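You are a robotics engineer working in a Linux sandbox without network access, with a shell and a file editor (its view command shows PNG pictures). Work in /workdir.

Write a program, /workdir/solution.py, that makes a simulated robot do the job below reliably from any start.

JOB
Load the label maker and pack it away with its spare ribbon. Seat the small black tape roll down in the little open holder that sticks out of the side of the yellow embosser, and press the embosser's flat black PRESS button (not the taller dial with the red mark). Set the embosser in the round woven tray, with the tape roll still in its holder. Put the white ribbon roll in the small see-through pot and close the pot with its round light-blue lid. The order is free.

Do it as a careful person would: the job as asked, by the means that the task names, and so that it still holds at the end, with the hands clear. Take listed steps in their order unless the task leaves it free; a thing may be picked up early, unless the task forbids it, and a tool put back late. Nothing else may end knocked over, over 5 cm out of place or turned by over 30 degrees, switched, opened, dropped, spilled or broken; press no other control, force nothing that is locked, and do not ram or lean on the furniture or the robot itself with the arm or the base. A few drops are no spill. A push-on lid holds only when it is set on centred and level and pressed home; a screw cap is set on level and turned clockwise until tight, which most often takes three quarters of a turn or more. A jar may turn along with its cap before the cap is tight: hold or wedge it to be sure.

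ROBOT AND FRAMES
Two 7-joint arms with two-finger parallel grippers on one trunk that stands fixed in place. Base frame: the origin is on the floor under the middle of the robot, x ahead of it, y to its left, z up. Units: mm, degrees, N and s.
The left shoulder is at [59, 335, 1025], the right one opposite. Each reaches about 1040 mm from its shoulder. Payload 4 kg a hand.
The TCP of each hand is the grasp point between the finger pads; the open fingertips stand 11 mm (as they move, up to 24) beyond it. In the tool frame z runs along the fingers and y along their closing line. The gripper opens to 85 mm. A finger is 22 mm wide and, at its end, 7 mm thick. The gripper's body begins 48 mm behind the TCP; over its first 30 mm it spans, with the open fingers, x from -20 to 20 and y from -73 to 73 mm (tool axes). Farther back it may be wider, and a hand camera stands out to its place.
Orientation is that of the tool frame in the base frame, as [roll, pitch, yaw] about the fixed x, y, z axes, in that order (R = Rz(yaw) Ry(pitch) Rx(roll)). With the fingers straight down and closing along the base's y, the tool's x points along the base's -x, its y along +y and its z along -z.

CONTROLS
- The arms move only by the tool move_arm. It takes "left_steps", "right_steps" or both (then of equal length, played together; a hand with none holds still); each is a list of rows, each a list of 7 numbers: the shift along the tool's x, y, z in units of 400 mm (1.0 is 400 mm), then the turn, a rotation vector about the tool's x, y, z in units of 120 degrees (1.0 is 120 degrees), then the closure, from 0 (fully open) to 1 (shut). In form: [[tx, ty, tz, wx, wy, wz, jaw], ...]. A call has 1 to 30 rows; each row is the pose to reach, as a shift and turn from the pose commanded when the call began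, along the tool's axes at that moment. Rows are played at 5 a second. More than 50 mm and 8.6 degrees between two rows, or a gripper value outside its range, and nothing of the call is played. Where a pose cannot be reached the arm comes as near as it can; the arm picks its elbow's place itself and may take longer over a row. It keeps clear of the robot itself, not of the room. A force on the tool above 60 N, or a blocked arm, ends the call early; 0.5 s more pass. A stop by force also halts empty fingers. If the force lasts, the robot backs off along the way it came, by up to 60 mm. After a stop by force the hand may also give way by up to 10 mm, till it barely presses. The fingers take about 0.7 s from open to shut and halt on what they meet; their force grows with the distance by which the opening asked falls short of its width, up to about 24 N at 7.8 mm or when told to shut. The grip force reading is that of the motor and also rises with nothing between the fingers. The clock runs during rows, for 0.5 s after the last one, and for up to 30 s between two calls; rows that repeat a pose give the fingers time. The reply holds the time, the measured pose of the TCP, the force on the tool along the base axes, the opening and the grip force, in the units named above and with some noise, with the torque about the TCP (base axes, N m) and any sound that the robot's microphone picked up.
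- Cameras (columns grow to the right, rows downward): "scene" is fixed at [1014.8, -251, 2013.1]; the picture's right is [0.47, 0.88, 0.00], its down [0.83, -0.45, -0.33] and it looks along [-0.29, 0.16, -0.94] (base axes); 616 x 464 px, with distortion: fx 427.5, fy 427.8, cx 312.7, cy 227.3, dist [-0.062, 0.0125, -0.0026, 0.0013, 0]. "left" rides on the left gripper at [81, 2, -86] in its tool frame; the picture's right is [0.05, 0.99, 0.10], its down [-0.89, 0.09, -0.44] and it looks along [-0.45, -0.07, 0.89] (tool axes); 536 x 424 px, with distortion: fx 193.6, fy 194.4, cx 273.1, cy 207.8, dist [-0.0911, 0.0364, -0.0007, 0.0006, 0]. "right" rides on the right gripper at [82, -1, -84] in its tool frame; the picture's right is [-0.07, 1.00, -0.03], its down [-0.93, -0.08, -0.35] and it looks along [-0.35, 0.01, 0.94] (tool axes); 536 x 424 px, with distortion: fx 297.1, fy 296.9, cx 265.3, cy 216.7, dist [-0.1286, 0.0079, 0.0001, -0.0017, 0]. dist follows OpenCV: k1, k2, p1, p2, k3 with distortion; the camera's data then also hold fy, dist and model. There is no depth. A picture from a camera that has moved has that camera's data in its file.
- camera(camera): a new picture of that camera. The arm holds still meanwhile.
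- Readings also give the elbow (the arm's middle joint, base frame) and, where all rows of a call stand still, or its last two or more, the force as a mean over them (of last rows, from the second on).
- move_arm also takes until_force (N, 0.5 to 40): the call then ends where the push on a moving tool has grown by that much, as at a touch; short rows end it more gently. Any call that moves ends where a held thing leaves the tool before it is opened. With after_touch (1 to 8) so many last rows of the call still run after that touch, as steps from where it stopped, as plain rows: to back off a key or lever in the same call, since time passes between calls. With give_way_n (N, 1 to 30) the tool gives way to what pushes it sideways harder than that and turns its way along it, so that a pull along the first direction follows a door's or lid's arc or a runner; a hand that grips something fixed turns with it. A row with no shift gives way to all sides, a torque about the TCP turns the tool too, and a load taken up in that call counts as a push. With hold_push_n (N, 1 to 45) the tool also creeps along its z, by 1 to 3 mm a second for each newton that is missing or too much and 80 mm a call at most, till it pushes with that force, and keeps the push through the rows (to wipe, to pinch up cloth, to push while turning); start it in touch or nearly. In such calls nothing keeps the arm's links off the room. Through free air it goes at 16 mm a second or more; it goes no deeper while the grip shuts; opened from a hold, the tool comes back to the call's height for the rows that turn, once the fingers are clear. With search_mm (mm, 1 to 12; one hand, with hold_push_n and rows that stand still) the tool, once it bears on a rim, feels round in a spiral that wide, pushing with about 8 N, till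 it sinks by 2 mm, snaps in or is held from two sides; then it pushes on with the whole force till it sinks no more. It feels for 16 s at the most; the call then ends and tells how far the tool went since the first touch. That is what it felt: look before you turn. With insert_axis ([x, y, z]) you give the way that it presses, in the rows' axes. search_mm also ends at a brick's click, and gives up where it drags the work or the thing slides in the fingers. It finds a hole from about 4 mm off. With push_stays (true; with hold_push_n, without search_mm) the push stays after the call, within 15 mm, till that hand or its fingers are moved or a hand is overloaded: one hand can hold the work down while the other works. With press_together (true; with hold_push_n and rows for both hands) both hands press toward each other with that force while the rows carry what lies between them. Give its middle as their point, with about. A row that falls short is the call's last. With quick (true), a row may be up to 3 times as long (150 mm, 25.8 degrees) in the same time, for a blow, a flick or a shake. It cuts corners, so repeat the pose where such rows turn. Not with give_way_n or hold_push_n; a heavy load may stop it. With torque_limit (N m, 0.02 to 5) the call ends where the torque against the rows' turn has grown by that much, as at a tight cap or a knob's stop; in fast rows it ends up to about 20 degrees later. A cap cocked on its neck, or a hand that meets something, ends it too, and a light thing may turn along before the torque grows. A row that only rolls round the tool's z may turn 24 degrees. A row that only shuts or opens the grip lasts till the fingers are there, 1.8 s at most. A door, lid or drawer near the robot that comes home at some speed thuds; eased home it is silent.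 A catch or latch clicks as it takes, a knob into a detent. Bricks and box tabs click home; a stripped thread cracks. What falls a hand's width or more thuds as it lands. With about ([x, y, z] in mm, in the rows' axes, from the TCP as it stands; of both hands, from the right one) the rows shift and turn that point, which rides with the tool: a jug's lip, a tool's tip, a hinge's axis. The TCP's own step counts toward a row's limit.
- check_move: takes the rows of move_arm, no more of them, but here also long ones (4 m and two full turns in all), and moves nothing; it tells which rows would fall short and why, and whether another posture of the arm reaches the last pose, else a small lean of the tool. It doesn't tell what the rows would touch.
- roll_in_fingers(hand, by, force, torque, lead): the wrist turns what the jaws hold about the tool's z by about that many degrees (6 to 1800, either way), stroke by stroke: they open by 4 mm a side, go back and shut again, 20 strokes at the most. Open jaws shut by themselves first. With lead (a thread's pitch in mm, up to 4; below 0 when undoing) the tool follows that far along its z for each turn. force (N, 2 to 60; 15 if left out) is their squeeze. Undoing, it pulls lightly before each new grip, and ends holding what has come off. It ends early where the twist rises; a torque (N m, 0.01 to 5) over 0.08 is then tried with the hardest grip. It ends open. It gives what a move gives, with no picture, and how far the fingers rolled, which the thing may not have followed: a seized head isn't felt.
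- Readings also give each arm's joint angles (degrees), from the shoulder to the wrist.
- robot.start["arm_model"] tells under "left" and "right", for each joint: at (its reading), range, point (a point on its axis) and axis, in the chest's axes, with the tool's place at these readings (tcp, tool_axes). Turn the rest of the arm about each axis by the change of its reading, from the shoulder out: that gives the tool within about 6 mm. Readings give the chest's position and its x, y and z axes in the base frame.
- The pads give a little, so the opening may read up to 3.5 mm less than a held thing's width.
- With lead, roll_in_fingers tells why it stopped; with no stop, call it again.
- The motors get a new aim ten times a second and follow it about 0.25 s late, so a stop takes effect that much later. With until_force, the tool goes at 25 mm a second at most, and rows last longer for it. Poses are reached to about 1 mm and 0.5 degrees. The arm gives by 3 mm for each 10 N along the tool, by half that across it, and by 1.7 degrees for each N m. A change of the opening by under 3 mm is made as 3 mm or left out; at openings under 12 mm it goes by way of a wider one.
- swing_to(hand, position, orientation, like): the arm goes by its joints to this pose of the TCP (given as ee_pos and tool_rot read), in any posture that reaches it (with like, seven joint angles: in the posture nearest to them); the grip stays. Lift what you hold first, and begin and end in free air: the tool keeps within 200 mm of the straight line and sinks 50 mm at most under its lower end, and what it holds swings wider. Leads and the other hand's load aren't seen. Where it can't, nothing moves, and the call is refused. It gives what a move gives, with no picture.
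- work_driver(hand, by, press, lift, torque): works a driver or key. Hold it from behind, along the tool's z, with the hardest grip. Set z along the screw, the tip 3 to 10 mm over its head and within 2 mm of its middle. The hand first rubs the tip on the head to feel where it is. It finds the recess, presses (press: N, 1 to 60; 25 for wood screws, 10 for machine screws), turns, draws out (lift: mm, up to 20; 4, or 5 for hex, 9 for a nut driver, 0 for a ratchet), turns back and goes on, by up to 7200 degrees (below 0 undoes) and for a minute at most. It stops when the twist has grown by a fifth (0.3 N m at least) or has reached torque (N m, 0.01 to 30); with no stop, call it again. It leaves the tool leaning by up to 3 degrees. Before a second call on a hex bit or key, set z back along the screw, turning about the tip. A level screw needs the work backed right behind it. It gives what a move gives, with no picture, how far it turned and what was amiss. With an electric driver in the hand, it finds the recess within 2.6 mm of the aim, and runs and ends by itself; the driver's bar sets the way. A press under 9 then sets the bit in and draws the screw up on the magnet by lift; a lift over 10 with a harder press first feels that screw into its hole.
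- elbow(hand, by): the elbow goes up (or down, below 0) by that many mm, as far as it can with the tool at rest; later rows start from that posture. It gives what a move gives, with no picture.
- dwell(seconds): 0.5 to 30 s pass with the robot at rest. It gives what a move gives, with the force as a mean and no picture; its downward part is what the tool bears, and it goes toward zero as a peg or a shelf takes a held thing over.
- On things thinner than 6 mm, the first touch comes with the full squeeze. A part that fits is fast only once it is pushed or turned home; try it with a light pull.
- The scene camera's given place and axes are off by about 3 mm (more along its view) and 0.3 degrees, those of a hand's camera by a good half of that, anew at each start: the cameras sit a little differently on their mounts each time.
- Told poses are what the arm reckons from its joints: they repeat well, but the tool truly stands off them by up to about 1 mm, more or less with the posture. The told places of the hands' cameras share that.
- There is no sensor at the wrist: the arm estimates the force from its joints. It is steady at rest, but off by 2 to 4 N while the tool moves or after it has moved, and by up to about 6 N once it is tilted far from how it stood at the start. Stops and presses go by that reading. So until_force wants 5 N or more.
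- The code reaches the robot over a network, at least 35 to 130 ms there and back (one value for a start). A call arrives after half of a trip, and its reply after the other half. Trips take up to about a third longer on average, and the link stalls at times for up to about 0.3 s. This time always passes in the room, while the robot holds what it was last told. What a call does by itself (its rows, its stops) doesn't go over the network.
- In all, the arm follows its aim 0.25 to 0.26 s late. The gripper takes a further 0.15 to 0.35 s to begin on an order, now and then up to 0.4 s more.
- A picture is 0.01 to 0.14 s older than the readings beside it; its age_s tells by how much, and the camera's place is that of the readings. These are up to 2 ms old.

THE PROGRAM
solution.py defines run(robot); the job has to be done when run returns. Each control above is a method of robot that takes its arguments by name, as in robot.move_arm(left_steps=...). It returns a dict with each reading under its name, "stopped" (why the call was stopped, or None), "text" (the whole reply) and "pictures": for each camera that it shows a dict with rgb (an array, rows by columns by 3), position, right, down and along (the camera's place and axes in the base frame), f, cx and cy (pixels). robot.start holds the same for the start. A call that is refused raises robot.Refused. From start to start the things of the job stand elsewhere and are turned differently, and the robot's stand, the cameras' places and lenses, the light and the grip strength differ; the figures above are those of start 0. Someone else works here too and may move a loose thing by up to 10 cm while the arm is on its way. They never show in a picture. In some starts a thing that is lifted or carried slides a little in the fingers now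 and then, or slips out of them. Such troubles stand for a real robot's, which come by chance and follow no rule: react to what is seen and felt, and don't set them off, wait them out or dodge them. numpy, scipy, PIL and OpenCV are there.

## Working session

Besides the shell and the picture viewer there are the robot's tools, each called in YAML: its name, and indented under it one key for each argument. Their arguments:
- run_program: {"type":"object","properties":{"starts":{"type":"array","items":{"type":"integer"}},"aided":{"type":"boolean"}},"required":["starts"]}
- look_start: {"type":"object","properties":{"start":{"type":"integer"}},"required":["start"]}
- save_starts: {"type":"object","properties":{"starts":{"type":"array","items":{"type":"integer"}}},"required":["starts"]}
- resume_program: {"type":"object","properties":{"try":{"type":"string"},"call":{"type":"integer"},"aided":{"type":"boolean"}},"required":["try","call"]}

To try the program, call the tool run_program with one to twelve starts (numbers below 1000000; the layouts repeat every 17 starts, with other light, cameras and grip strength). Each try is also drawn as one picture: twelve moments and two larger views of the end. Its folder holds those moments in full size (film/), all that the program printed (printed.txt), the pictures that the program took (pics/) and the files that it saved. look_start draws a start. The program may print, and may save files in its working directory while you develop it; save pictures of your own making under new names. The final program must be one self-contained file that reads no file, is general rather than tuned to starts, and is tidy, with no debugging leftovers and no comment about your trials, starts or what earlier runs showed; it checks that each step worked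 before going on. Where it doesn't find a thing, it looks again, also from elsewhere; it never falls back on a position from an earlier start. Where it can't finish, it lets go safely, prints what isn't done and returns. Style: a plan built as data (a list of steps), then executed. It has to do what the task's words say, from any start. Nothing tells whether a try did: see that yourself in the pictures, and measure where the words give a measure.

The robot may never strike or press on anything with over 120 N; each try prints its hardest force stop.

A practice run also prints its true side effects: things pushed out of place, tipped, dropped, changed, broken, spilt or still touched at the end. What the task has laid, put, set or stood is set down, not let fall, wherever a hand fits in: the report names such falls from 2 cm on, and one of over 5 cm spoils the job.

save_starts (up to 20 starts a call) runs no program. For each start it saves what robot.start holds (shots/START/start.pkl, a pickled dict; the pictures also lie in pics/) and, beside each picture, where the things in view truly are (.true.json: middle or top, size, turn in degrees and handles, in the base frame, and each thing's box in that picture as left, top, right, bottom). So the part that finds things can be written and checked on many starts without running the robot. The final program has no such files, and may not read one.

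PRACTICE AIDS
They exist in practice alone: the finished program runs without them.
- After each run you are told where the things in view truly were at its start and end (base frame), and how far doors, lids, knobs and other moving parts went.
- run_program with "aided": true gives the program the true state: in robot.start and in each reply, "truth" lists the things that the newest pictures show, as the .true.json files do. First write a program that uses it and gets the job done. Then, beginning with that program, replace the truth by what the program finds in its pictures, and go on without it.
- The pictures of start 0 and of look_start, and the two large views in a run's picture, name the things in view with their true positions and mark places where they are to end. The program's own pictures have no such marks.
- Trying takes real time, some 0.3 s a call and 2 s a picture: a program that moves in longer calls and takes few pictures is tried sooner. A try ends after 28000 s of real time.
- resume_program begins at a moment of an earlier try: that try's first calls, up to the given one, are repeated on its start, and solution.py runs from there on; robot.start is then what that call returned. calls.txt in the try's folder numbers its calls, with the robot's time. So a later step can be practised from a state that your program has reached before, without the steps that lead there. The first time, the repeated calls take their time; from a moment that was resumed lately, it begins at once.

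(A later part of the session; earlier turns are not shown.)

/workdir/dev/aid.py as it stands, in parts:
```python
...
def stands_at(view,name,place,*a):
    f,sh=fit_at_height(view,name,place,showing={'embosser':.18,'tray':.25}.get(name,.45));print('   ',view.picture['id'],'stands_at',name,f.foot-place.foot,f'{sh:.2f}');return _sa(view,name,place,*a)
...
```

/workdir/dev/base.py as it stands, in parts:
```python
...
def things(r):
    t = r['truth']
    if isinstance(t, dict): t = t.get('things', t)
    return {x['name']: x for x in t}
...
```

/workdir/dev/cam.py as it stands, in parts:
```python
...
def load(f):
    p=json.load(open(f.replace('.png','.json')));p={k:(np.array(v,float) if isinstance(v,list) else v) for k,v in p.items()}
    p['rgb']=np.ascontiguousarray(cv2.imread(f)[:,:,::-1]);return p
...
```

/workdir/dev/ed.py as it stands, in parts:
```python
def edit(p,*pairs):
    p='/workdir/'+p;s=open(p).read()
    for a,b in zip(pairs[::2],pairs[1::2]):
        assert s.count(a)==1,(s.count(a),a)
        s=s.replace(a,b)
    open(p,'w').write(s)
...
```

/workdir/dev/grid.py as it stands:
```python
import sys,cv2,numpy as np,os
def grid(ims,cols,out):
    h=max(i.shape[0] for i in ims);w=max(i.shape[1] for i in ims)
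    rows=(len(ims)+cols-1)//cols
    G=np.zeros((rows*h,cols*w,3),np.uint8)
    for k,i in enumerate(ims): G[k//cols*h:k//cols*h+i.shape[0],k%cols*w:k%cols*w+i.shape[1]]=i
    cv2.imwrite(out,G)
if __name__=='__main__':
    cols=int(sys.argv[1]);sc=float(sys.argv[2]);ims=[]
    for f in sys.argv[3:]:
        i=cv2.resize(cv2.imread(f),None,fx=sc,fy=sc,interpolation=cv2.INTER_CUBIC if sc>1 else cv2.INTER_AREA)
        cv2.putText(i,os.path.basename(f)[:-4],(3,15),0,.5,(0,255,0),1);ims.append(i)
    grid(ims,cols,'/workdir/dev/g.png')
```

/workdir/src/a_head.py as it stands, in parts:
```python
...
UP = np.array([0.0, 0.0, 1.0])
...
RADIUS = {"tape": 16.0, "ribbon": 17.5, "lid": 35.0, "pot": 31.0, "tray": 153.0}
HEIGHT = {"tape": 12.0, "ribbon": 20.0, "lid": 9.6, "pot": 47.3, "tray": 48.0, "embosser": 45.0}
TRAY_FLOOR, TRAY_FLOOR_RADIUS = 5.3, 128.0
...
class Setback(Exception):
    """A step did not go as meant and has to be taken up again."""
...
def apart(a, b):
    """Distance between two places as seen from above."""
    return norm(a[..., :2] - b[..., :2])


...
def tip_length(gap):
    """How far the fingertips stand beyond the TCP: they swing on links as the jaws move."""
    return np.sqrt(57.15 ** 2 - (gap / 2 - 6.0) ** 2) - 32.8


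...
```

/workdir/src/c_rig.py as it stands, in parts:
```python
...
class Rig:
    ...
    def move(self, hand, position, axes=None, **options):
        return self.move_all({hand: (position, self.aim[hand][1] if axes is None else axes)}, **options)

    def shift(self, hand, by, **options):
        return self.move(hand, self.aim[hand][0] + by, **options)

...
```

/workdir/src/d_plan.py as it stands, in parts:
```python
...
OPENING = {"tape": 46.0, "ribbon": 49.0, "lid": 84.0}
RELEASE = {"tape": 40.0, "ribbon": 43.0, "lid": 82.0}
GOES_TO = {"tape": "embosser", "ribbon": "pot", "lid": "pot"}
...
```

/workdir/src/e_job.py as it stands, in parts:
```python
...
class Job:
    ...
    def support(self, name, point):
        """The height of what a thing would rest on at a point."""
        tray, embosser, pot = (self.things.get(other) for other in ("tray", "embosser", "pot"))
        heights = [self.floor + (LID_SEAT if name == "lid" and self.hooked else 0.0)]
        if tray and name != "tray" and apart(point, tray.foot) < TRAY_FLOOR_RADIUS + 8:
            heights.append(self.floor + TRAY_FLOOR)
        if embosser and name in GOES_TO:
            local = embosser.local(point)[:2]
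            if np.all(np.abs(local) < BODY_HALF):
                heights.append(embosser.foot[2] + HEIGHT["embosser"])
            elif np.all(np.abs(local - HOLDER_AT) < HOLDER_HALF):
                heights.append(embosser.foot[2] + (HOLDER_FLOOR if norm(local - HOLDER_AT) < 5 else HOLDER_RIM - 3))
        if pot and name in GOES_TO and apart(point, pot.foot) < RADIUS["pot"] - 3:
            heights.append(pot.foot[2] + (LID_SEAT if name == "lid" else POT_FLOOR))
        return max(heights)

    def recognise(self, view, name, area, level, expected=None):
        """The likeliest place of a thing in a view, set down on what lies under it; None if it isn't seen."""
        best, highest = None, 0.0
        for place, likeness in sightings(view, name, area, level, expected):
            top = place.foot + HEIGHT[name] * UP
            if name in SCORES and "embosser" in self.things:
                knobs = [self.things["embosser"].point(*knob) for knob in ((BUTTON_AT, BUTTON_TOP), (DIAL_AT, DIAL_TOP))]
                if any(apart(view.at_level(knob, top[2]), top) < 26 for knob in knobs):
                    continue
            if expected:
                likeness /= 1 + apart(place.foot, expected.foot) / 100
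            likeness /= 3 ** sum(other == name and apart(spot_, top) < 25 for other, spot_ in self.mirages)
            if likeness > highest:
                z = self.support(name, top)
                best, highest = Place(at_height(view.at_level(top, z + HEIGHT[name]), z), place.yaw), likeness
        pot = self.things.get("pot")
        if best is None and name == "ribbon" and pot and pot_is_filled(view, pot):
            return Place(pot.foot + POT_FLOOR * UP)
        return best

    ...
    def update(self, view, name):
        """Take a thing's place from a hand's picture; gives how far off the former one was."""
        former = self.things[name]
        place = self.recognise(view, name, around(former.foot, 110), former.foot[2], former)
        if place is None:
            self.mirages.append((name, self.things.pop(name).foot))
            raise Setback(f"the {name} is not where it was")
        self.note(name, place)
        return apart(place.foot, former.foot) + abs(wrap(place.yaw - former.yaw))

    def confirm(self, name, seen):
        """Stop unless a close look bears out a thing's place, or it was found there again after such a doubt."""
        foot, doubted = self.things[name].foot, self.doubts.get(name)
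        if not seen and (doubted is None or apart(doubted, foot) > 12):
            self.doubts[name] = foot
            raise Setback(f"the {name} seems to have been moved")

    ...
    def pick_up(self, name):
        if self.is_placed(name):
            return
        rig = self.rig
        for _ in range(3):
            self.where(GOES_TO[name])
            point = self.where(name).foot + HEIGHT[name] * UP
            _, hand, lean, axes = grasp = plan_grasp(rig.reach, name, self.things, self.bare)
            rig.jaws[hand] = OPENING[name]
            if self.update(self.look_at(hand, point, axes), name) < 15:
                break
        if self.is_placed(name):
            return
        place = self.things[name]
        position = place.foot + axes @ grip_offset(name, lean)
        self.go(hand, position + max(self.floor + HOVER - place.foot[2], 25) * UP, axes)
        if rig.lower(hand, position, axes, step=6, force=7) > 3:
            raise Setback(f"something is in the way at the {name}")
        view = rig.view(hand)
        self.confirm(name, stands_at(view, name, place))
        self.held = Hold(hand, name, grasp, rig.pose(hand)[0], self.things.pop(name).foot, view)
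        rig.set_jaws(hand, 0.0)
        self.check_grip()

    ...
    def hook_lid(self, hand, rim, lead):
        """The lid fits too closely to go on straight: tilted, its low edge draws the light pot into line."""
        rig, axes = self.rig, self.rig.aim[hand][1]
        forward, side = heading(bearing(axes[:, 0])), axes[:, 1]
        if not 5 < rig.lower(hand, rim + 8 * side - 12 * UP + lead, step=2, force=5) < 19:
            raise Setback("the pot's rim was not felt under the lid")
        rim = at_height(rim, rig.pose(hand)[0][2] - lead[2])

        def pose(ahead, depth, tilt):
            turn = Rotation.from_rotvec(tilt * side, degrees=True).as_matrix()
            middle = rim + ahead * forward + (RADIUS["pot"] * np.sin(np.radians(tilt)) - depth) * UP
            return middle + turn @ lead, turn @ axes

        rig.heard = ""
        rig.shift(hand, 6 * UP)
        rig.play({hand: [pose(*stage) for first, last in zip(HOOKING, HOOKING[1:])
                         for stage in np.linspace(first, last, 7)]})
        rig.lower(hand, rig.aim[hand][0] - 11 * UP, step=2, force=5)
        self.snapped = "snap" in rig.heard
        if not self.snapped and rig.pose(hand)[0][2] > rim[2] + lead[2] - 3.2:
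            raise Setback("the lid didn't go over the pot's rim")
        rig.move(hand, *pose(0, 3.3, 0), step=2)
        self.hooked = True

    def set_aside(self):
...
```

```bash
cd /workdir && grep -A45 "DROP lid" runs/036_start44/printed.txt | cut -c1-200
```

```text
DROP lid 4 16
      ~ lid now [589. 311. 900.] (was [593. 344. 900.]) tilt 0
    143_left held lean 3 gap 0.0 drift [1.2 9.5 0. ] offset [ -1.5   9.1 -18.5] true [  35.3  -47.6 -122.6] tilt 0
Setback: the lid is not in the fingers
#145 t261.0 survey
    146_scene tray [ 778.8 -293.2  899.2] 0.0 like 1.06 err [-0.2 -5.2 -0.8] 0.0 tilt 0
    146_scene embosser [ 761.  -284.1  904.5] -110.5 like 1.09 err [-0.3 -3.3 -1.5] -0.5 tilt 0
    146_scene lid [590.9 309.2 899.2] 0.0 like 1.50 err [ 1.9 -1.8 -0.8] 0.0 tilt 0
    146_scene pot [638.  218.7 899.2] 0.0 like 1.44 err [ 2.  -2.3 -0.8] 0.0 tilt 0
#146 t261.0 pick_up lid
    148_left lid [589.5 308.1 899.2] -0.0 like 1.50 err [ 0.5 -2.9 -0.8] -0.0 tilt 0
    lower short 0.0 give [0.4 0.1 1.1]
    151_left stands_at lid [ 0.6 -0.6  0. ] 1.00
#152 t272.1 put_in_place lid
      ~ lid now [ 637.  282. 1005.] (was [589. 311. 900.]) tilt 0
    155_left held lean 3 gap 70.4 drift [ 0.2 -2.2  0. ] offset [  0.2  -2.5 -20.4] true [  1.4   0.4 -20. ] tilt 0
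    155_left pot [633.7 220.  899.2] 0.0 like 1.50 err [-2.3 -1.  -0.8] 0.0 tilt 0
    lower short 0.0 give [0.2 0.4 0.7]
      ~ lid now [637. 256. 959.] (was [ 637.  282. 1005.]) tilt 0
    158_left held lean 3 gap 70.4 drift [ 0.2 -2.2  0. ] offset [  0.2  -2.5 -20.4] true [  0.9   0.  -20.4] tilt 0
    158_left stands_at pot [-0.1  0.2  0. ] 1.00
    #160 t283.0 stopped in row 9 (left hand): the force on the tool changed by as much as was asked; the commanded pose now lies on the row's line [] [([631.3, 221.0, 967.1], [-0.1, -0.3, 1.9], 70.4)]
    #161 t284.3 stopped in row 4 (left hand): the force on the tool changed by as much as was asked; the commanded pose now lies on the row's line [] [([631.5, 221.0, 966.9], [-0.6, -0.5, 1.2], 70.4)]
    lower short 12.0 give [0. 0. 0.]
    #164 t292.5 stopped in row 4 (left hand): the force on the tool changed by as much as was asked; the commanded pose now lies on the row's line [] [([636.6, 211.3, 962.9], [-0.9, 1.4, 2.5], 70.4)]
    #165 t293.9 stopped in row 4 (left hand): the force on the tool changed by as much as was asked; the commanded pose now lies on the row's line [] [([636.4, 211.4, 962.8], [-1.3, 1.6, 2.8], 70.4)]
    lower short 10.2 give [0. 0. 0.]
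      ~ lid now [586. 307. 901.] (was [637. 256. 959.]) tilt 4
    170_left lid NOT SEEN [586. 307. 901.]
Setback: the lid is not where it was
#171 t307.2 survey
    172_scene tray [ 778.8 -293.2  899.2] 0.0 like 1.06 err [-0.2 -5.2 -0.8] 0.0 tilt 0
    172_scene embosser [ 761.  -284.1  904.5] -110.5 like 1.07 err [-0.3 -3.3 -1.5] -0.5 tilt 0
#172 t307.2 pick_up lid
#172 t307.2 put_in_place lid
#172 t307.2 press lid snap
#172 t307.2 survey
    173_scene tray [ 778.8 -293.3  899.2] 0.0 like 1.06 err [-0.2 -5.3 -0.8] 0.0 tilt 0
    173_scene embosser [ 761.  -284.2  904.5] -110.5 like 1.05 err [-0.4 -3.4 -1.5] -0.5 tilt 0
    175_left lid [591.  293.3 942.2] 0.0 like 1.50 err [  5.  -13.7  42.2] 0.0 tilt 0
    177_left lid NOT SEEN [586. 307. 900.]
Setback: the lid is not where it was
#178 t315.6 survey
    179_scene tray [ 778.8 -293.2  899.2] 0.0 like 1.06 err [-0.2 -5.2 -0.8] 0.0 tilt 0
    179_scene embosser [ 761.  -284.1  904.5] -110.5 like 1.05 err [-0.4 -3.3 -1.5] -0.5 tilt 0
#179 t315.6 pick_up lid
```

```bash
cd /workdir/dev && cat pics.py | head -30; sed -n 158,172p ../runs/036_start44/calls.txt; python pics.py 2 1 036_start44 158 170 172 175
```

```text
import sys,json,glob,cv2,numpy as np
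from grid import grid
def files(run):
    L=[x for x in json.load(open(f'/workdir/runs/{run}/log.json')) if x['kind']=='view']
    F=[f for f in sorted(glob.glob(f'/workdir/runs/{run}/pics/*.png')) if '/000_' not in f]
    return {x['id']:(f,x) for x,f in zip(L,F)}
if __name__=='__main__':
    cols=int(sys.argv[1]);sc=float(sys.argv[2]);ims=[]
    for a in sys.argv[3:]:
        if 'start' in a: F=files(a);run=a;continue
        k=[k for k in F if int(k.split('_')[0])==int(a)][0]
        i=cv2.resize(cv2.imread(F[k][0]),None,fx=sc,fy=sc,interpolation=cv2.INTER_CUBIC if sc>1 else cv2.INTER_AREA)
        cv2.putText(i,run+' '+k,(3,15),0,.5,(0,255,0),1);ims.append(i)
    grid(ims,cols,'/workdir/dev/g.png')
158 279.1 s camera
159 280.5 s move_arm
160 283.0 s move_arm
161 284.3 s move_arm
162 285.1 s move_arm
163 291.2 s move_arm
164 292.5 s move_arm
165 293.9 s move_arm
166 295.5 s move_arm
167 301.4 s move_arm
168 302.8 s move_arm
169 304.0 s move_arm
170 304.0 s camera
171 307.2 s move_arm
172 307.3 s camera
```

View /workdir/dev/g.png

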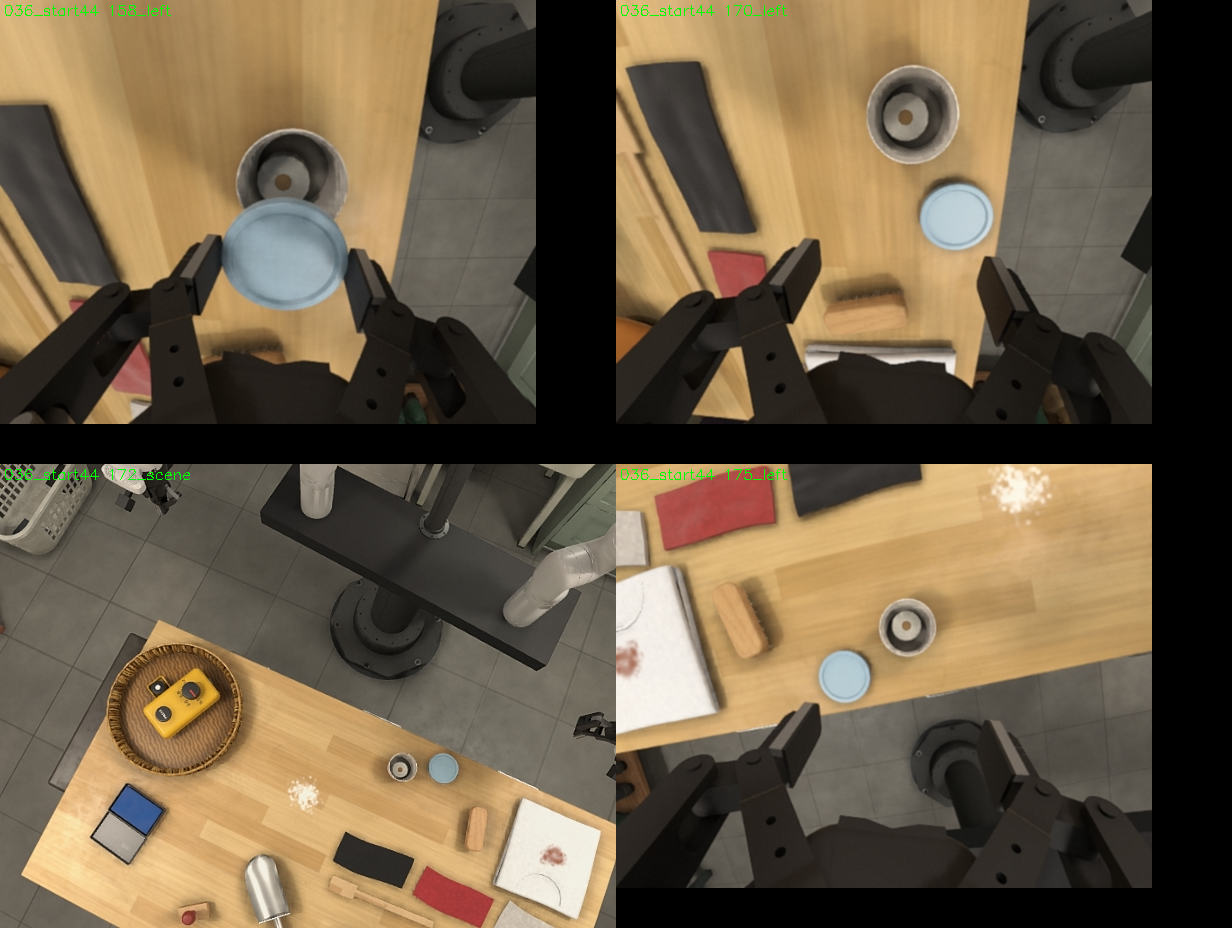

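```bash
cd /workdir && python - <<'E'
import json,numpy as np
np.set_printoptions(suppress=True,precision=1,linewidth=200)
for x in json.load(open('runs/036_start44/log.json')):
    if x['kind']=='view' and int(x['id'][:3])>135 and int(x['id'][:3])<180: print(x['id'],x['joints'],np.array(x['pose'][0]),np.array(x['pose'][1])[:,0],x['gap'])
E
grep -n "stands_at pot" runs/036_start36/printed.txt; sed -n 150,175p runs/036_start36/calls.txt; ls runs/036_start44/film; tail -3 runs/036_start44/calls.txt
```

```text
137_left [-11.4, 36.0, -16.6, 82.2, 11.2, 60.7, -8.2] [593.4 342.4 917.6] [1. 0. 0.] 85.2
143_left [-12.4, 43.8, -38.8, 53.2, 22.8, 89.3, 73.3] [ 636.5  281.3 1024.3] [-0.  -1.   0.1] 0.0
146_scene [-45.9, 11.1, -19.4, 88.5, 1.3, 76.6, 26.5] [ 419.4  520.9 1081.1] [1.  0.  0.1] 0
148_left [-22.8, 26.0, -31.2, 80.9, 12.3, 74.0, 23.6] [ 540.8  343.6 1025.3] [ 0.8 -0.5  0.1] 84.8
151_left [-14.8, 37.2, -27.6, 82.6, 17.2, 61.7, 16.9] [589.1 308.7 919.6] [ 0.8 -0.5  0.1] 84.8
155_left [-13.4, 44.2, -41.1, 53.4, 24.2, 89.4, 72.6] [ 636.6  281.7 1025.2] [-0.  -1.   0.1] 70.4
158_left [-12.3, 46.0, -41.7, 59.5, 25.7, 82.5, 68.4] [637.  256.2 979.6] [-0.  -1.   0.1] 70.4
170_left [-14.0, 43.9, -40.0, 53.7, 23.5, 89.1, 74.0] [ 636.7  291.1 1024.1] [-0.  -1.   0.1] 85.2
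172_scene [-48.4, 11.3, -22.6, 88.8, 1.9, 76.3, 26.0] [ 419.6  519.9 1079.6] [1.  0.  0.1] 0
173_scene [-48.4, 11.3, -22.6, 88.8, 1.9, 76.3, 26.0] [ 419.6  519.9 1079.6] [1.  0.  0.1] 0
175_left [-15.4, 16.7, -35.0, 83.5, 12.6, 63.1, -9.6] [ 566.8  235.  1099.6] [ 0.9 -0.2  0.3] 85.2
177_left [-16.6, 24.1, -30.5, 83.5, 12.8, 72.7, -10.8] [ 529.5  298.7 1024.5] [ 1.  -0.1  0.1] 85.2
179_scene [-49.6, 11.6, -24.5, 88.5, 2.7, 76.5, 25.1] [ 420.   520.2 1080.5] [1.  0.  0.1] 0
116:    115_left stands_at pot [ 0.1 -0.3  0. ] 1.00
120:    121_left stands_at pot [-0. -0.  0.] 1.00
148:    147_left stands_at pot [-0.3 -0.2  0. ] 1.00
150 263.0 s move_arm
151 263.8 s move_arm
152 270.0 s move_arm
153 271.5 s move_arm
154 273.0 s move_arm
155 274.6 s move_arm
156 276.2 s move_arm
157 277.8 s move_arm
158 278.9 s move_arm
159 279.0 s camera
160 280.3 s move_arm
161 280.4 s camera
162 282.3 s move_arm
163 284.4 s move_arm
164 285.8 s move_arm
165 287.2 s move_arm
166 288.6 s move_arm
167 290.0 s move_arm
168 291.6 s move_arm
169 292.6 s move_arm
170 297.0 s move_arm
171 297.1 s camera
00_0s.png
01_20s.png
02_43s.png
03_75s.png
04_101s.png
05_125s.png
06_144s.png
07_184s.png
08_223s.png
09_276s.png
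10_308s.png
11_324s.png
184 321.2 s camera
185 324.2 s move_arm
186 324.2 s camera
```

```bash
cd /workdir && cat > solution.py <<'E'
import numpy as np
def run(robot):
    def show(tag,r):
        c=robot.camera(camera='left')
        print(tag,r['time_s'],r['left_ee_pos'],r['left_tool_rot'],r['left_finger_gap'],r['stopped'],[(t['name'],t['centre'],t.get('tilt')) for t in c['truth'] if t['name'] in('lid','weaning pot')])
        print([l for l in r['text'].split('\n') if not l.startswith(('left_','right_','time','chest','truth'))])
    show('start',robot.start)
    r=robot.move_arm(left_steps=[[0,0,0,0,0,0,1-82/85]]*3);show('open',r)
    r=robot.move_arm(left_steps=[[0,0,-k*15/400,0,0,0,1-82/85] for k in (1,2,3,4)]);show('up',r)
    r=robot.dwell(seconds=1);show('wait',r)
E
```

```text
(no output)
```

resume_program:
  try: "036_start44"
  call: 166
  aided: true

```text
start 44: the program ran to its end; ended at 301 s after 7 calls; force stops 0; side effects: weaning pot/cap is still touched; weaning pot/cap does not stay where it was left; picture: runs/037_start44/film.png
truly, at the start (base frame, mm): embossing tape roll middle [592.0, 98.0, 906.0], turned -38.0 degrees; tape embosser tape bay top [815.0, 42.0, 909.0], turned -88.0 degrees; tape embosser press button middle [838.0, 109.0, 948.0], slid to -0.0 (shut 0.0, open 3.0); tape embosser middle [794.0, 86.0, 922.0], turned -88.0 degrees; seagrass tray middle [779.0, -288.0, 924.0], turned -80.0 degrees; ribbon roll middle [611.0, 27.0, 910.0], turned -44.0 degrees; weaning pot middle [636.0, 221.0, 924.0], turned 23.0 degrees; lid middle [593.0, 344.0, 905.0], turned -51.0 degrees
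truly, at the end (base frame, mm): embossing tape roll middle [759.0, -351.0, 922.0], turned 113.0 degrees; tape embosser tape bay top [758.0, -349.0, 915.0], turned -110.0 degrees; tape embosser press button middle [804.0, -296.0, 954.0], slid to -0.0 (shut 0.0, open 3.0); tape embosser middle [754.0, -301.0, 928.0], turned -110.0 degrees; seagrass tray middle [779.0, -288.0, 924.0], turned -80.0 degrees; ribbon roll middle [641.0, 221.0, 914.0], turned -100.0 degrees; weaning pot middle [636.0, 221.0, 924.0], turned 24.0 degrees; lid middle [636.0, 224.0, 1014.0], turned -135.0 degrees; stain brush middle [670.0, 427.0, 917.0], turned 18.0 degrees; worn sock middle [843.0, 266.0, 903.0], its own corners [[794.0, 342.0, 903.0], [819.0, 183.0, 904.0], [887.0, 190.0, 903.0], [862.0, 348.0, 904.0]], 100% lying open; wooden laundry paddle middle [912.0, 325.0, 904.0], turned -82.0 degrees; worn sock middle [824.0, 455.0, 903.0], its own corners [[782.0, 535.0, 903.0], [792.0, 374.0, 903.0], [861.0, 375.0, 903.0], [850.0, 535.0, 903.0]], 100% lying open; stained shirt middle [643.0, 598.0, 912.0], turned -83.0 degrees; tape embosser size wheel middle [728.0, -269.0, 962.0], turned to 0.0 degrees (shut 0.0, open 180.0); flour scoop middle [1034.0, 124.0, 921.0], turned 50.0 degrees
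truly, parts that move: tape embosser press button slides from 0 (shut) to 3 (open) mm: -0 at the start, -0 to 3 on the way, -0 at the end; tape embosser size wheel turns from 0 (shut) to 180 (open) degrees: 0 at the start, 0 to 0 on the way, 0 at the end; sorting island whites bin turns from 0 (shut) to 38 (open) degrees: -0 at the start, -0 to -0 on the way, -0 at the end; sorting island darks bin turns from 0 (shut) to 38 (open) degrees: -0 at the start, -0 to -0 on the way, -0 at the end; sorting island colours bin turns from 0 (shut) to 38 (open) degrees: -0 at the start, -0 to -0 on the way, -0 at the end
start 295.5 [635.5, 220.4, 962.8] [-179.9, -2.8, -91.1] 70.4 None [('weaning pot', [636.0, 220.0, 924.0], 0), ('lid', [636.0, 221.0, 948.0], 1)]
["left joints allow a turn about the tool's z of: [120.0, -270.0]"]
open 297.8 [635.5, 220.3, 963.2] [179.9, -2.9, -91.1] 86.0 None [('weaning pot', [636.0, 221.0, 924.0], 0), ('lid', [635.0, 221.0, 955.0], 1)]
["left joints allow a turn about the tool's z of: [120.0, -270.0]"]
up 299.2 [636.1, 223.7, 1023.8] [179.9, -3.0, -91.1] 82.4 None [('weaning pot', [636.0, 221.0, 924.0], 0), ('lid', [636.0, 224.0, 1014.0], 1)]
["left joints allow a turn about the tool's z of: [120.0, -270.0]"]
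wait 300.9 [636.0, 223.6, 1023.4] [179.9, -2.9, -91.1] 82.0 None [('weaning pot', [636.0, 221.0, 924.0], 0), ('lid', [636.0, 224.0, 1014.0], 1)]
[]
```

```bash
cd /workdir/dev && ls ../runs/037_start44/pics; python - <<'E'
import cv2,glob
from grid import grid
F=[f for f in sorted(glob.glob('/workdir/runs/037_start44/pics/*left.png'))][-4:]
grid([cv2.resize(cv2.imread(f)[130:360,130:440],None,fx=2,fy=2,interpolation=cv2.INTER_CUBIC) for f in F],2,'g.png')
E
```

```text
200_left.json
200_left.png
202_left.json
202_left.png
205_left.json
205_left.png
207_left.json
207_left.png
```

View /workdir/dev/g.png

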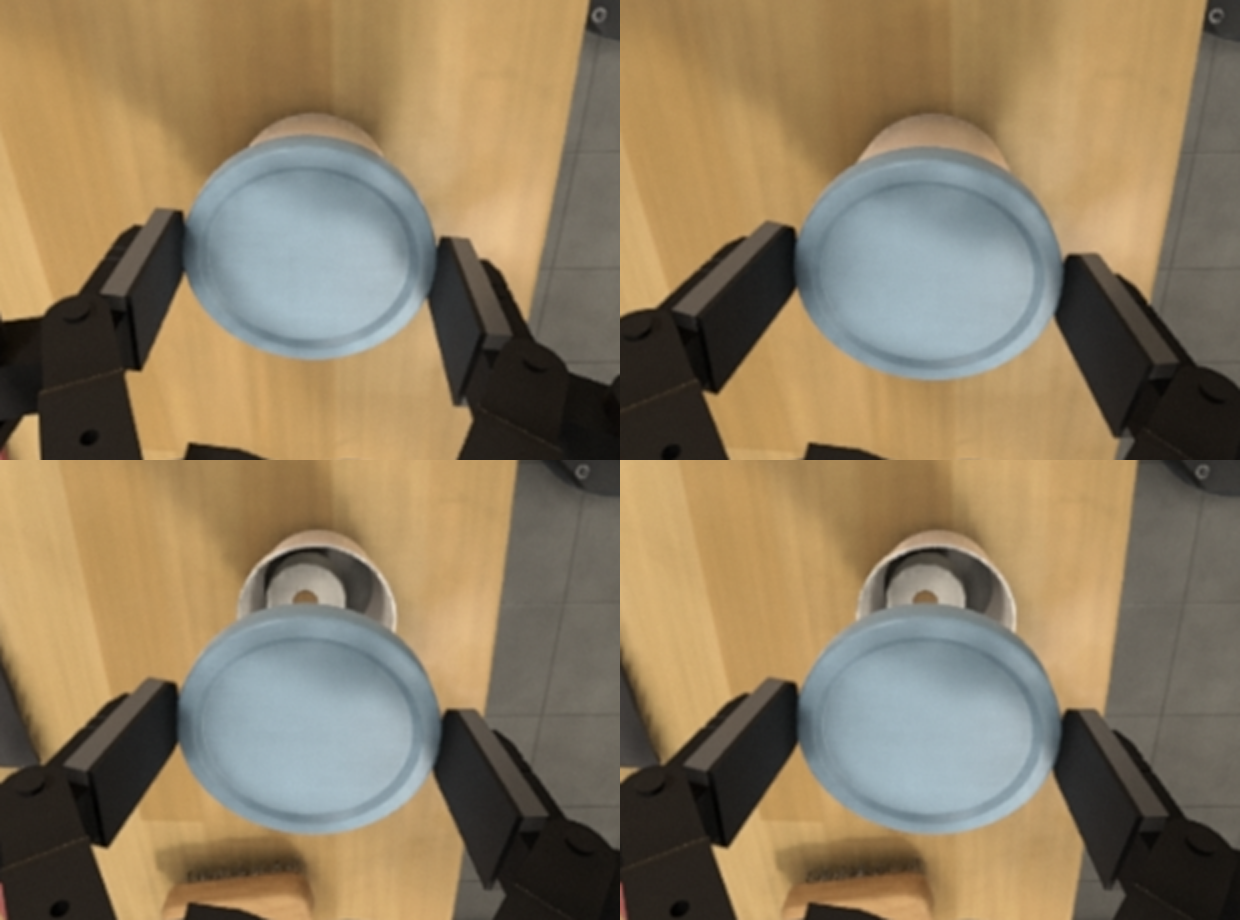

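```bash
cd /workdir && cat > solution.py <<'E'
import numpy as np
def run(robot):
    def show(tag,r):
        c=robot.camera(camera='left')
        print(tag,r['time_s'],r['left_ee_pos'],r['left_finger_gap'],r['left_gripper_force'],r['left_wrist_force'],r['stopped'],[(t['name'],t['centre'],t.get('tilt')) for t in c['truth'] if t['name'] in('lid','weaning pot')])
    show('start',robot.start)
    for g in (69,73,77,81,85,85):
        r=robot.move_arm(left_steps=[[0,0,0,0,0,0,1-g/85]]*2);show(f'open {g}',r)
    r=robot.move_arm(left_steps=[[0,0,-k*5/400,0,0,0,0] for k in (1,2,3,4)]);show('up',r)
E
```

```text
(no output)
```

resume_program:
  try: "036_start44"
  call: 166
  aided: true

```text
start 44: the program ran to its end; ended at 306 s after 15 calls; force stops 0; side effects: none; picture: runs/038_start44/film.png
truly, at the start (base frame, mm): embossing tape roll middle [592.0, 98.0, 906.0], turned -38.0 degrees; tape embosser tape bay top [815.0, 42.0, 909.0], turned -88.0 degrees; tape embosser press button middle [838.0, 109.0, 948.0], slid to -0.0 (shut 0.0, open 3.0); tape embosser middle [794.0, 86.0, 922.0], turned -88.0 degrees; seagrass tray middle [779.0, -288.0, 924.0], turned -80.0 degrees; ribbon roll middle [611.0, 27.0, 910.0], turned -44.0 degrees; weaning pot middle [636.0, 221.0, 924.0], turned 23.0 degrees; lid middle [593.0, 344.0, 905.0], turned -51.0 degrees
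truly, at the end (base frame, mm): embossing tape roll middle [759.0, -351.0, 922.0], turned 113.0 degrees; tape embosser tape bay top [758.0, -349.0, 915.0], turned -110.0 degrees; tape embosser press button middle [804.0, -296.0, 954.0], slid to -0.0 (shut 0.0, open 3.0); tape embosser middle [754.0, -301.0, 928.0], turned -110.0 degrees; seagrass tray middle [779.0, -288.0, 924.0], turned -80.0 degrees; weaning pot middle [636.0, 221.0, 924.0], turned 24.0 degrees; lid middle [627.0, 221.0, 950.0], turned -135.0 degrees; stain brush middle [670.0, 427.0, 917.0], turned 18.0 degrees; worn sock middle [843.0, 266.0, 903.0], its own corners [[794.0, 342.0, 903.0], [819.0, 183.0, 904.0], [887.0, 190.0, 903.0], [862.0, 348.0, 904.0]], 100% lying open; wooden laundry paddle middle [912.0, 325.0, 904.0], turned -82.0 degrees; worn sock middle [824.0, 455.0, 903.0], its own corners [[782.0, 535.0, 903.0], [792.0, 374.0, 903.0], [861.0, 375.0, 903.0], [850.0, 535.0, 903.0]], 100% lying open; stained shirt middle [643.0, 598.0, 912.0], turned -83.0 degrees; flour scoop middle [1034.0, 124.0, 921.0], turned 50.0 degrees; tape embosser size wheel middle [728.0, -269.0, 962.0], turned to 0.0 degrees (shut 0.0, open 180.0)
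truly, parts that move: tape embosser press button slides from 0 (shut) to 3 (open) mm: -0 at the start, -0 to -0 on the way, -0 at the end; tape embosser size wheel turns from 0 (shut) to 180 (open) degrees: 0 at the start, 0 to 0 on the way, 0 at the end; sorting island colours bin turns from 0 (shut) to 38 (open) degrees: -0 at the start, -0 to -0 on the way, -0 at the end
start 295.5 [635.5, 220.4, 962.8] 70.4 90.1 [0.0, -1.0, 0.5] None [('weaning pot', [636.0, 220.0, 924.0], 0), ('lid', [636.0, 221.0, 948.0], 1)]
open 69 297.1 [635.7, 220.5, 962.9] 70.4 12.2 [-0.9, -0.9, 0.0] None [('weaning pot', [636.0, 221.0, 924.0], 0), ('lid', [636.0, 221.0, 948.0], 1)]
open 73 298.8 [635.7, 220.5, 962.9] 74.4 0.1 [-0.9, -1.0, -0.2] None [('weaning pot', [636.0, 221.0, 924.0], 0), ('lid', [636.0, 221.0, 949.0], 1)]
open 77 300.2 [635.7, 220.4, 962.8] 78.0 0.2 [-0.9, -0.9, -0.2] None [('weaning pot', [636.0, 221.0, 924.0], 0), ('lid', [636.0, 221.0, 951.0], 1)]
open 81 301.8 [635.7, 220.5, 962.8] 82.4 0.0 [-0.9, -0.9, -0.2] None [('weaning pot', [636.0, 221.0, 924.0], 0), ('lid', [636.0, 221.0, 953.0], 1)]
open 85 303.3 [635.7, 220.5, 962.8] 86.0 0.1 [-0.8, -0.9, -0.1] None [('weaning pot', [636.0, 221.0, 924.0], 0), ('lid', [636.0, 221.0, 955.0], 1)]
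open 85 304.4 [635.7, 220.5, 962.9] 85.2 0.1 [-0.9, -1.0, -0.2] None [('weaning pot', [636.0, 221.0, 924.0], 0), ('lid', [628.0, 221.0, 953.0], 2)]
up 305.8 [635.7, 221.2, 983.6] 85.2 0.1 [-1.2, -0.3, 0.1] None [('weaning pot', [636.0, 221.0, 924.0], 0), ('lid', [627.0, 221.0, 950.0], 11)]
```

```bash
cd /workdir && grep -h "held lean" runs/03[0-6]*/printed.txt | awk '$6>60{print $6}' | sort | uniq -c; cat > solution.py <<'E'
import numpy as np
def run(robot):
    def show(tag,r):
        c=robot.camera(camera='left')
        print(tag,r['time_s'],r['left_ee_pos'],r['left_finger_gap'],r['left_gripper_force'],r['left_wrist_force'],r['stopped'],[(t['name'],t['centre'],t.get('tilt')) for t in c['truth'] if t['name'] in('lid','weaning pot')])
    show('start',robot.start)
    for g,d in ((69,0),(74,2),(78,3),(82,4),(82,4),(82,4)):
        r=robot.move_arm(left_steps=[[0,0,d/400,0,0,0,1-g/85]]*2);show(f'open {g}',r)
    r=robot.move_arm(left_steps=[[0,0,-k*8/400,0,0,0,0.04] for k in (1,2,3,4)]);show('up',r)
E
```

```text
      2 68.8
      2 68.9
      2 69.1
      8 69.2
      2 69.4
      2 69.5
      6 69.6
      6 69.7
      2 69.9
      6 70.0
      4 70.3
      8 70.4
      6 70.5
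```

resume_program:
  try: "036_start44"
  call: 166
  aided: true

```text
start 44: the program ran to its end; ended at 306 s after 15 calls; force stops 0; side effects: weaning pot/cap is still touched; weaning pot/cap does not stay where it was left; picture: runs/039_start44/film.png
truly, at the start (base frame, mm): embossing tape roll middle [592.0, 98.0, 906.0], turned -38.0 degrees; tape embosser tape bay top [815.0, 42.0, 909.0], turned -88.0 degrees; tape embosser press button middle [838.0, 109.0, 948.0], slid to -0.0 (shut 0.0, open 3.0); tape embosser middle [794.0, 86.0, 922.0], turned -88.0 degrees; seagrass tray middle [779.0, -288.0, 924.0], turned -80.0 degrees; ribbon roll middle [611.0, 27.0, 910.0], turned -44.0 degrees; weaning pot middle [636.0, 221.0, 924.0], turned 23.0 degrees; lid middle [593.0, 344.0, 905.0], turned -51.0 degrees
truly, at the end (base frame, mm): embossing tape roll middle [759.0, -351.0, 922.0], turned 113.0 degrees; tape embosser tape bay top [758.0, -349.0, 915.0], turned -110.0 degrees; tape embosser press button middle [804.0, -296.0, 954.0], slid to -0.0 (shut 0.0, open 3.0); tape embosser middle [754.0, -301.0, 928.0], turned -110.0 degrees; seagrass tray middle [779.0, -288.0, 924.0], turned -80.0 degrees; ribbon roll middle [642.0, 222.0, 914.0], turned -100.0 degrees; weaning pot middle [636.0, 221.0, 924.0], turned 24.0 degrees; lid middle [636.0, 222.0, 969.0], turned -135.0 degrees; stain brush middle [670.0, 427.0, 917.0], turned 18.0 degrees; worn sock middle [843.0, 266.0, 903.0], its own corners [[794.0, 342.0, 903.0], [819.0, 183.0, 904.0], [887.0, 190.0, 903.0], [862.0, 348.0, 904.0]], 100% lying open; wooden laundry paddle middle [912.0, 325.0, 904.0], turned -82.0 degrees; worn sock middle [824.0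, 455.0, 903.0], its own corners [[782.0, 535.0, 903.0], [792.0, 374.0, 903.0], [861.0, 375.0, 903.0], [850.0, 535.0, 903.0]], 100% lying open; stained shirt middle [643.0, 598.0, 912.0], turned -83.0 degrees; flour scoop middle [1034.0, 124.0, 921.0], turned 50.0 degrees; tape embosser size wheel middle [728.0, -269.0, 962.0], turned to 0.0 degrees (shut 0.0, open 180.0)
truly, parts that move: tape embosser press button slides from 0 (shut) to 3 (open) mm: -0 at the start, -0 to -0 on the way, -0 at the end; tape embosser size wheel turns from 0 (shut) to 180 (open) degrees: 0 at the start, 0 to 0 on the way, 0 at the end; sorting island colours bin turns from 0 (shut) to 38 (open) degrees: -0 at the start, -0 to -0 on the way, -0 at the end
start 295.5 [635.5, 220.4, 962.8] 70.4 90.1 [0.0, -1.0, 0.5] None [('weaning pot', [636.0, 220.0, 924.0], 0), ('lid', [636.0, 221.0, 948.0], 1)]
open 69 297.0 [635.9, 220.5, 963.3] 70.4 10.3 [-0.6, -0.9, 0.4] None [('weaning pot', [636.0, 221.0, 924.0], 0), ('lid', [636.0, 221.0, 948.0], 1)]
open 74 298.8 [636.1, 220.7, 961.3] 75.2 0.1 [-1.3, 0.0, -0.1] None [('weaning pot', [636.0, 221.0, 924.0], 0), ('lid', [636.0, 221.0, 948.0], 1)]
open 78 300.3 [636.0, 220.7, 958.3] 79.2 0.0 [-1.4, 0.3, 1.8] None [('weaning pot', [636.0, 221.0, 924.0], 0), ('lid', [636.0, 221.0, 947.0], 0)]
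open 82 302.4 [636.3, 220.2, 956.8] 82.4 1.9 [-0.5, 0.2, 5.1] None [('weaning pot', [636.0, 221.0, 923.0], 0), ('lid', [636.0, 221.0, 947.0], 0)]
open 82 303.4 [636.2, 220.0, 956.6] 82.8 4.5 [-0.5, 0.8, 9.3] None [('weaning pot', [636.0, 221.0, 923.0], 0), ('lid', [637.0, 221.0, 947.0], 0)]
open 82 304.5 [636.3, 219.8, 956.0] 83.2 8.2 [-1.7, 1.5, 14.9] None [('weaning pot', [636.0, 221.0, 923.0], 0), ('lid', [637.0, 220.0, 947.0], 0)]
up 305.9 [635.9, 220.9, 978.4] 82.0 0.1 [-0.7, 0.2, 0.5] None [('weaning pot', [636.0, 221.0, 924.0], 0), ('lid', [636.0, 222.0, 969.0], 0)]
```

```bash
cd /workdir && cat > solution.py <<'E'
import numpy as np
def run(robot):
    def show(tag,r):
        c=robot.camera(camera='left')
        print(tag,r['time_s'],r['left_ee_pos'],r['left_finger_gap'],r['left_gripper_force'],r['left_wrist_force'],r['stopped'],[(t['name'],t['centre'],t.get('tilt')) for t in c['truth'] if t['name'] in('lid','weaning pot')])
    show('start',robot.start)
    r=robot.move_arm(left_steps=[[0,0,d/400,0,0,0,0] for d in (0,2,4,5.5,5.5)]);show('open',r)
    for i in range(4):
        r=robot.move_arm(left_steps=[[0,0,0,0,0,0,0]]*2);show('wait',r)
    r=robot.move_arm(left_steps=[[0,0,-k*8/400,0,0,0,0] for k in (1,2,3,4)]);show('up',r)
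E
```

```text
(no output)
```

resume_program:
  try: "036_start44"
  call: 166
  aided: true

```text
start 44: the program ran to its end; ended at 303 s after 13 calls; force stops 0; side effects: none; picture: runs/040_start44/film.png
truly, at the start (base frame, mm): embossing tape roll middle [592.0, 98.0, 906.0], turned -38.0 degrees; tape embosser tape bay top [815.0, 42.0, 909.0], turned -88.0 degrees; tape embosser press button middle [838.0, 109.0, 948.0], slid to -0.0 (shut 0.0, open 3.0); tape embosser middle [794.0, 86.0, 922.0], turned -88.0 degrees; seagrass tray middle [779.0, -288.0, 924.0], turned -80.0 degrees; ribbon roll middle [611.0, 27.0, 910.0], turned -44.0 degrees; weaning pot middle [636.0, 221.0, 924.0], turned 23.0 degrees; lid middle [593.0, 344.0, 905.0], turned -51.0 degrees
truly, at the end (base frame, mm): embossing tape roll middle [759.0, -351.0, 922.0], turned 113.0 degrees; tape embosser tape bay top [758.0, -349.0, 915.0], turned -110.0 degrees; tape embosser press button middle [804.0, -296.0, 954.0], slid to -0.0 (shut 0.0, open 3.0); tape embosser middle [754.0, -301.0, 928.0], turned -110.0 degrees; seagrass tray middle [779.0, -288.0, 924.0], turned -80.0 degrees; weaning pot middle [628.0, 221.0, 924.0], turned 22.0 degrees; lid middle [628.0, 220.0, 947.0], turned -137.0 degrees; stain brush middle [670.0, 427.0, 917.0], turned 18.0 degrees; worn sock middle [843.0, 266.0, 903.0], its own corners [[794.0, 342.0, 903.0], [819.0, 183.0, 904.0], [887.0, 190.0, 903.0], [862.0, 348.0, 904.0]], 100% lying open; wooden laundry paddle middle [912.0, 325.0, 904.0], turned -82.0 degrees; worn sock middle [824.0, 455.0, 903.0], its own corners [[782.0, 535.0, 903.0], [792.0, 374.0, 903.0], [861.0, 375.0, 903.0], [850.0, 535.0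, 903.0]], 100% lying open; stained shirt middle [643.0, 598.0, 912.0], turned -83.0 degrees; flour scoop middle [1034.0, 124.0, 921.0], turned 50.0 degrees; tape embosser size wheel middle [728.0, -269.0, 962.0], turned to 0.0 degrees (shut 0.0, open 180.0)
truly, parts that move: tape embosser press button slides from 0 (shut) to 3 (open) mm: -0 at the start, -0 to -0 on the way, -0 at the end; tape embosser size wheel turns from 0 (shut) to 180 (open) degrees: 0 at the start, 0 to 0 on the way, 0 at the end; sorting island colours bin turns from 0 (shut) to 38 (open) degrees: -0 at the start, -0 to -0 on the way, -0 at the end
start 295.5 [635.5, 220.4, 962.8] 70.4 90.1 [0.0, -1.0, 0.5] None [('weaning pot', [636.0, 220.0, 924.0], 0), ('lid', [636.0, 221.0, 948.0], 1)]
open 297.5 [635.6, 220.3, 957.8] 86.4 0.1 [0.0, -0.8, 0.7] None [('weaning pot', [636.0, 221.0, 924.0], 0), ('lid', [635.0, 221.0, 951.0], 1)]
wait 298.5 [635.6, 220.3, 958.0] 86.4 0.1 [0.0, -0.8, 0.7] None [('weaning pot', [636.0, 221.0, 924.0], 0), ('lid', [635.0, 221.0, 951.0], 1)]
wait 299.6 [635.6, 220.3, 958.0] 85.2 0.2 [-0.1, -0.9, 0.7] None [('weaning pot', [628.0, 221.0, 924.0], 0), ('lid', [628.0, 220.0, 948.0], 1)]
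wait 300.6 [635.6, 220.3, 958.0] 85.2 0.1 [-0.1, -0.9, 0.6] None [('weaning pot', [628.0, 221.0, 924.0], 0), ('lid', [628.0, 220.0, 948.0], 1)]
wait 301.7 [635.6, 220.3, 958.0] 85.2 0.0 [-0.1, -0.9, 0.6] None [('weaning pot', [628.0, 221.0, 924.0], 0), ('lid', [628.0, 220.0, 948.0], 1)]
up 303.3 [635.4, 221.7, 989.7] 85.2 0.1 [0.0, 0.6, -0.1] None [('weaning pot', [628.0, 221.0, 924.0], 0), ('lid', [628.0, 220.0, 947.0], 0)]
```

```bash
cd /workdir && for n in tape ribbon lid pot; do echo $n; grep -H "stands_at $n" runs/0[23]*/printed.txt | awk '{print $NF, $1}' | sort -n | head -5; done; for s in 34 47; do grep -A16 "DROP ribbon" runs/036_start$s/printed.txt | grep -v "scene \(tray\|embosser\|pot\)" | cut -c1-170; done
```

```text
tape
0.00 runs/036_start44/printed.txt:
0.02 runs/036_start38/printed.txt:
0.06 runs/025_start51/printed.txt:
0.15 runs/036_start45/printed.txt:
0.18 runs/036_start45/printed.txt:
ribbon
0.01 runs/031_start43/printed.txt:
0.04 runs/020_start16/printed.txt:
0.64 runs/036_start37/printed.txt:
0.83 runs/021_start46/printed.txt:
0.84 runs/031_start80/printed.txt:
lid
0.90 runs/020_start20/printed.txt:
0.90 runs/036_start40/printed.txt:
0.94 runs/036_start36/printed.txt:
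1.00 runs/020_start12/printed.txt:
1.00 runs/020_start13/printed.txt:
pot
0.42 runs/020_start15/printed.txt:
0.64 runs/020_start16/printed.txt:
0.75 runs/020_start32/printed.txt:
0.79 runs/020_start29/printed.txt:
0.83 runs/020_start12/printed.txt:
DROP ribbon 8 11
      ~ ribbon now [717. 215. 902.] (was [641. -70. 904.]) tilt 31
    114_left held lean 21 gap 0.0 drift [16.7  2.8  0. ] offset [ -6.2   1.9 -41.7] true [  42.9  -60.  -108.7] tilt 31
Setback: the ribbon is not in the fingers
#116 t219.9 survey
    117_scene lid [691.  246.1 903.6] 0.0 like 1.26 err [ 3.   3.1 -0.4] 0.0 tilt 0
    117_scene ribbon [723.6 216.1 903.6] -0.0 like 0.70 err [6.6 1.1 1.6] -0.0 tilt 31
#117 t219.9 pick_up ribbon
    119_left ribbon NOT SEEN [717. 215. 902.]
Setback: the ribbon is not where it was
#120 t227.1 survey
    121_scene lid [691.  246.  903.6] 0.0 like 1.20 err [ 3.   3.  -0.4] 0.0 tilt 0
DROP ribbon 10 14
      ~ ribbon now [669. 248. 907.] (was [ 604. -110.  897.]) tilt 0
    141_left held lean 6 gap 0.0 drift [16.6 -1.4  0. ] offset [-15.7  -2.  -37.8] true [  29.9 -101.5 -112.5] tilt 0
Setback: the ribbon is not in the fingers
#143 t250.1 survey
    144_scene lid [688.8 244.  897. ] 0.0 like 0.89 err [ 0.8  1.  -0. ] 0.0 tilt 0
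    144_scene tape NOT SEEN [ 649. -118.  891.]
    144_scene ribbon NOT SEEN [669. 248. 907.]
#144 t250.1 pick_up ribbon
#144 t250.1 survey
    145_scene lid [688.8 243.9 897. ] 0.0 like 0.89 err [ 0.8  0.9 -0. ] 0.0 tilt 0
```

```bash
cd /workdir/dev && cat ed.py && python - <<'E'
from ed import edit
edit('../src/d_plan.py','"lid": 82.0}','"lid": 85.0}')
edit('../src/e_job.py',
'''        self.confirm(name, stands_at(view, name, place))
        self.held =''','''        if not stands_at(view, name, place):
            raise Setback(f"the {name} is not between the fingers")
        self.held =''',
'''        self.snapped = "snap" in rig.heard
        if not self.snapped and rig.pose(hand)[0][2] > rim[2] + lead[2] - 3.2:
            raise Setback("the lid didn't go over the pot's rim")
        rig.move(hand, *pose(0, 3.3, 0), step=2)
        self.hooked = True
''','''        if "snap" not in rig.heard and rig.pose(hand)[0][2] > rim[2] + lead[2] - 3.2:
            raise Setback("the lid didn't go over the pot's rim")
        rig.move(hand, *pose(0, 3.3, 0), step=2)
        rig.jaws[hand] = RELEASE["lid"]
        drawn_back = tip_length(2 * RADIUS["lid"]) - tip_length(RELEASE["lid"])
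        rig.shift(hand, -drawn_back * UP, step=1.5, hold=22)  # the tips may cling to the lid for a while
        self.hooked, self.snapped = True, "snap" in rig.heard
''',
'''        if tray and name != "tray" and apart(point, tray.foot) < TRAY_FLOOR_RADIUS + 8:
            heights.append(self.floor + TRAY_FLOOR)
''','''        if tray and name != "tray" and apart(point, tray.foot) < RADIUS["tray"]:
            on_rim = name in GOES_TO and apart(point, tray.foot) > TRAY_FLOOR_RADIUS + 5
            heights.append(self.floor + (HEIGHT["tray"] if on_rim else TRAY_FLOOR))
''',
'''            self.mirages.append((name, self.things.pop(name).foot))
''','''            self.mirages.append((name, self.things.pop(name).foot))
            self.hooked = self.hooked and (name != "lid" or self.snapped)
''',
'apart(spot_, top) < 25 for other, spot_ in','apart(foot, top) < 25 for other, foot in')
E
cd ..; awk 'length>120{print FILENAME": "FNR": "length}' src/*.py
```

```text
def edit(p,*pairs):
    p='/workdir/'+p;s=open(p).read()
    for a,b in zip(pairs[::2],pairs[1::2]):
        assert s.count(a)==1,(s.count(a),a)
        s=s.replace(a,b)
    open(p,'w').write(s)
def between(p,a,b,new):
    p='/workdir/'+p;s=open(p).read();i=s.index(a);j=s.index(b,i)
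    open(p,'w').write(s[:i]+new+s[j:])
src/b_see.py: 260: 122
src/d_plan.py: 193: 121
src/e_job.py: 105: 121
src/e_job.py: 308: 121Traceback (most recent call last):
  File "<stdin>", line 2, in <module>
  File "/workdir/dev/ed.py", line 2, in edit
    p='/workdir/'+p;s=open(p).read()
                      ~~~~^^^
FileNotFoundError: [Errno 2] No such file or directory: '/workdir/../src/d_plan.py'
```

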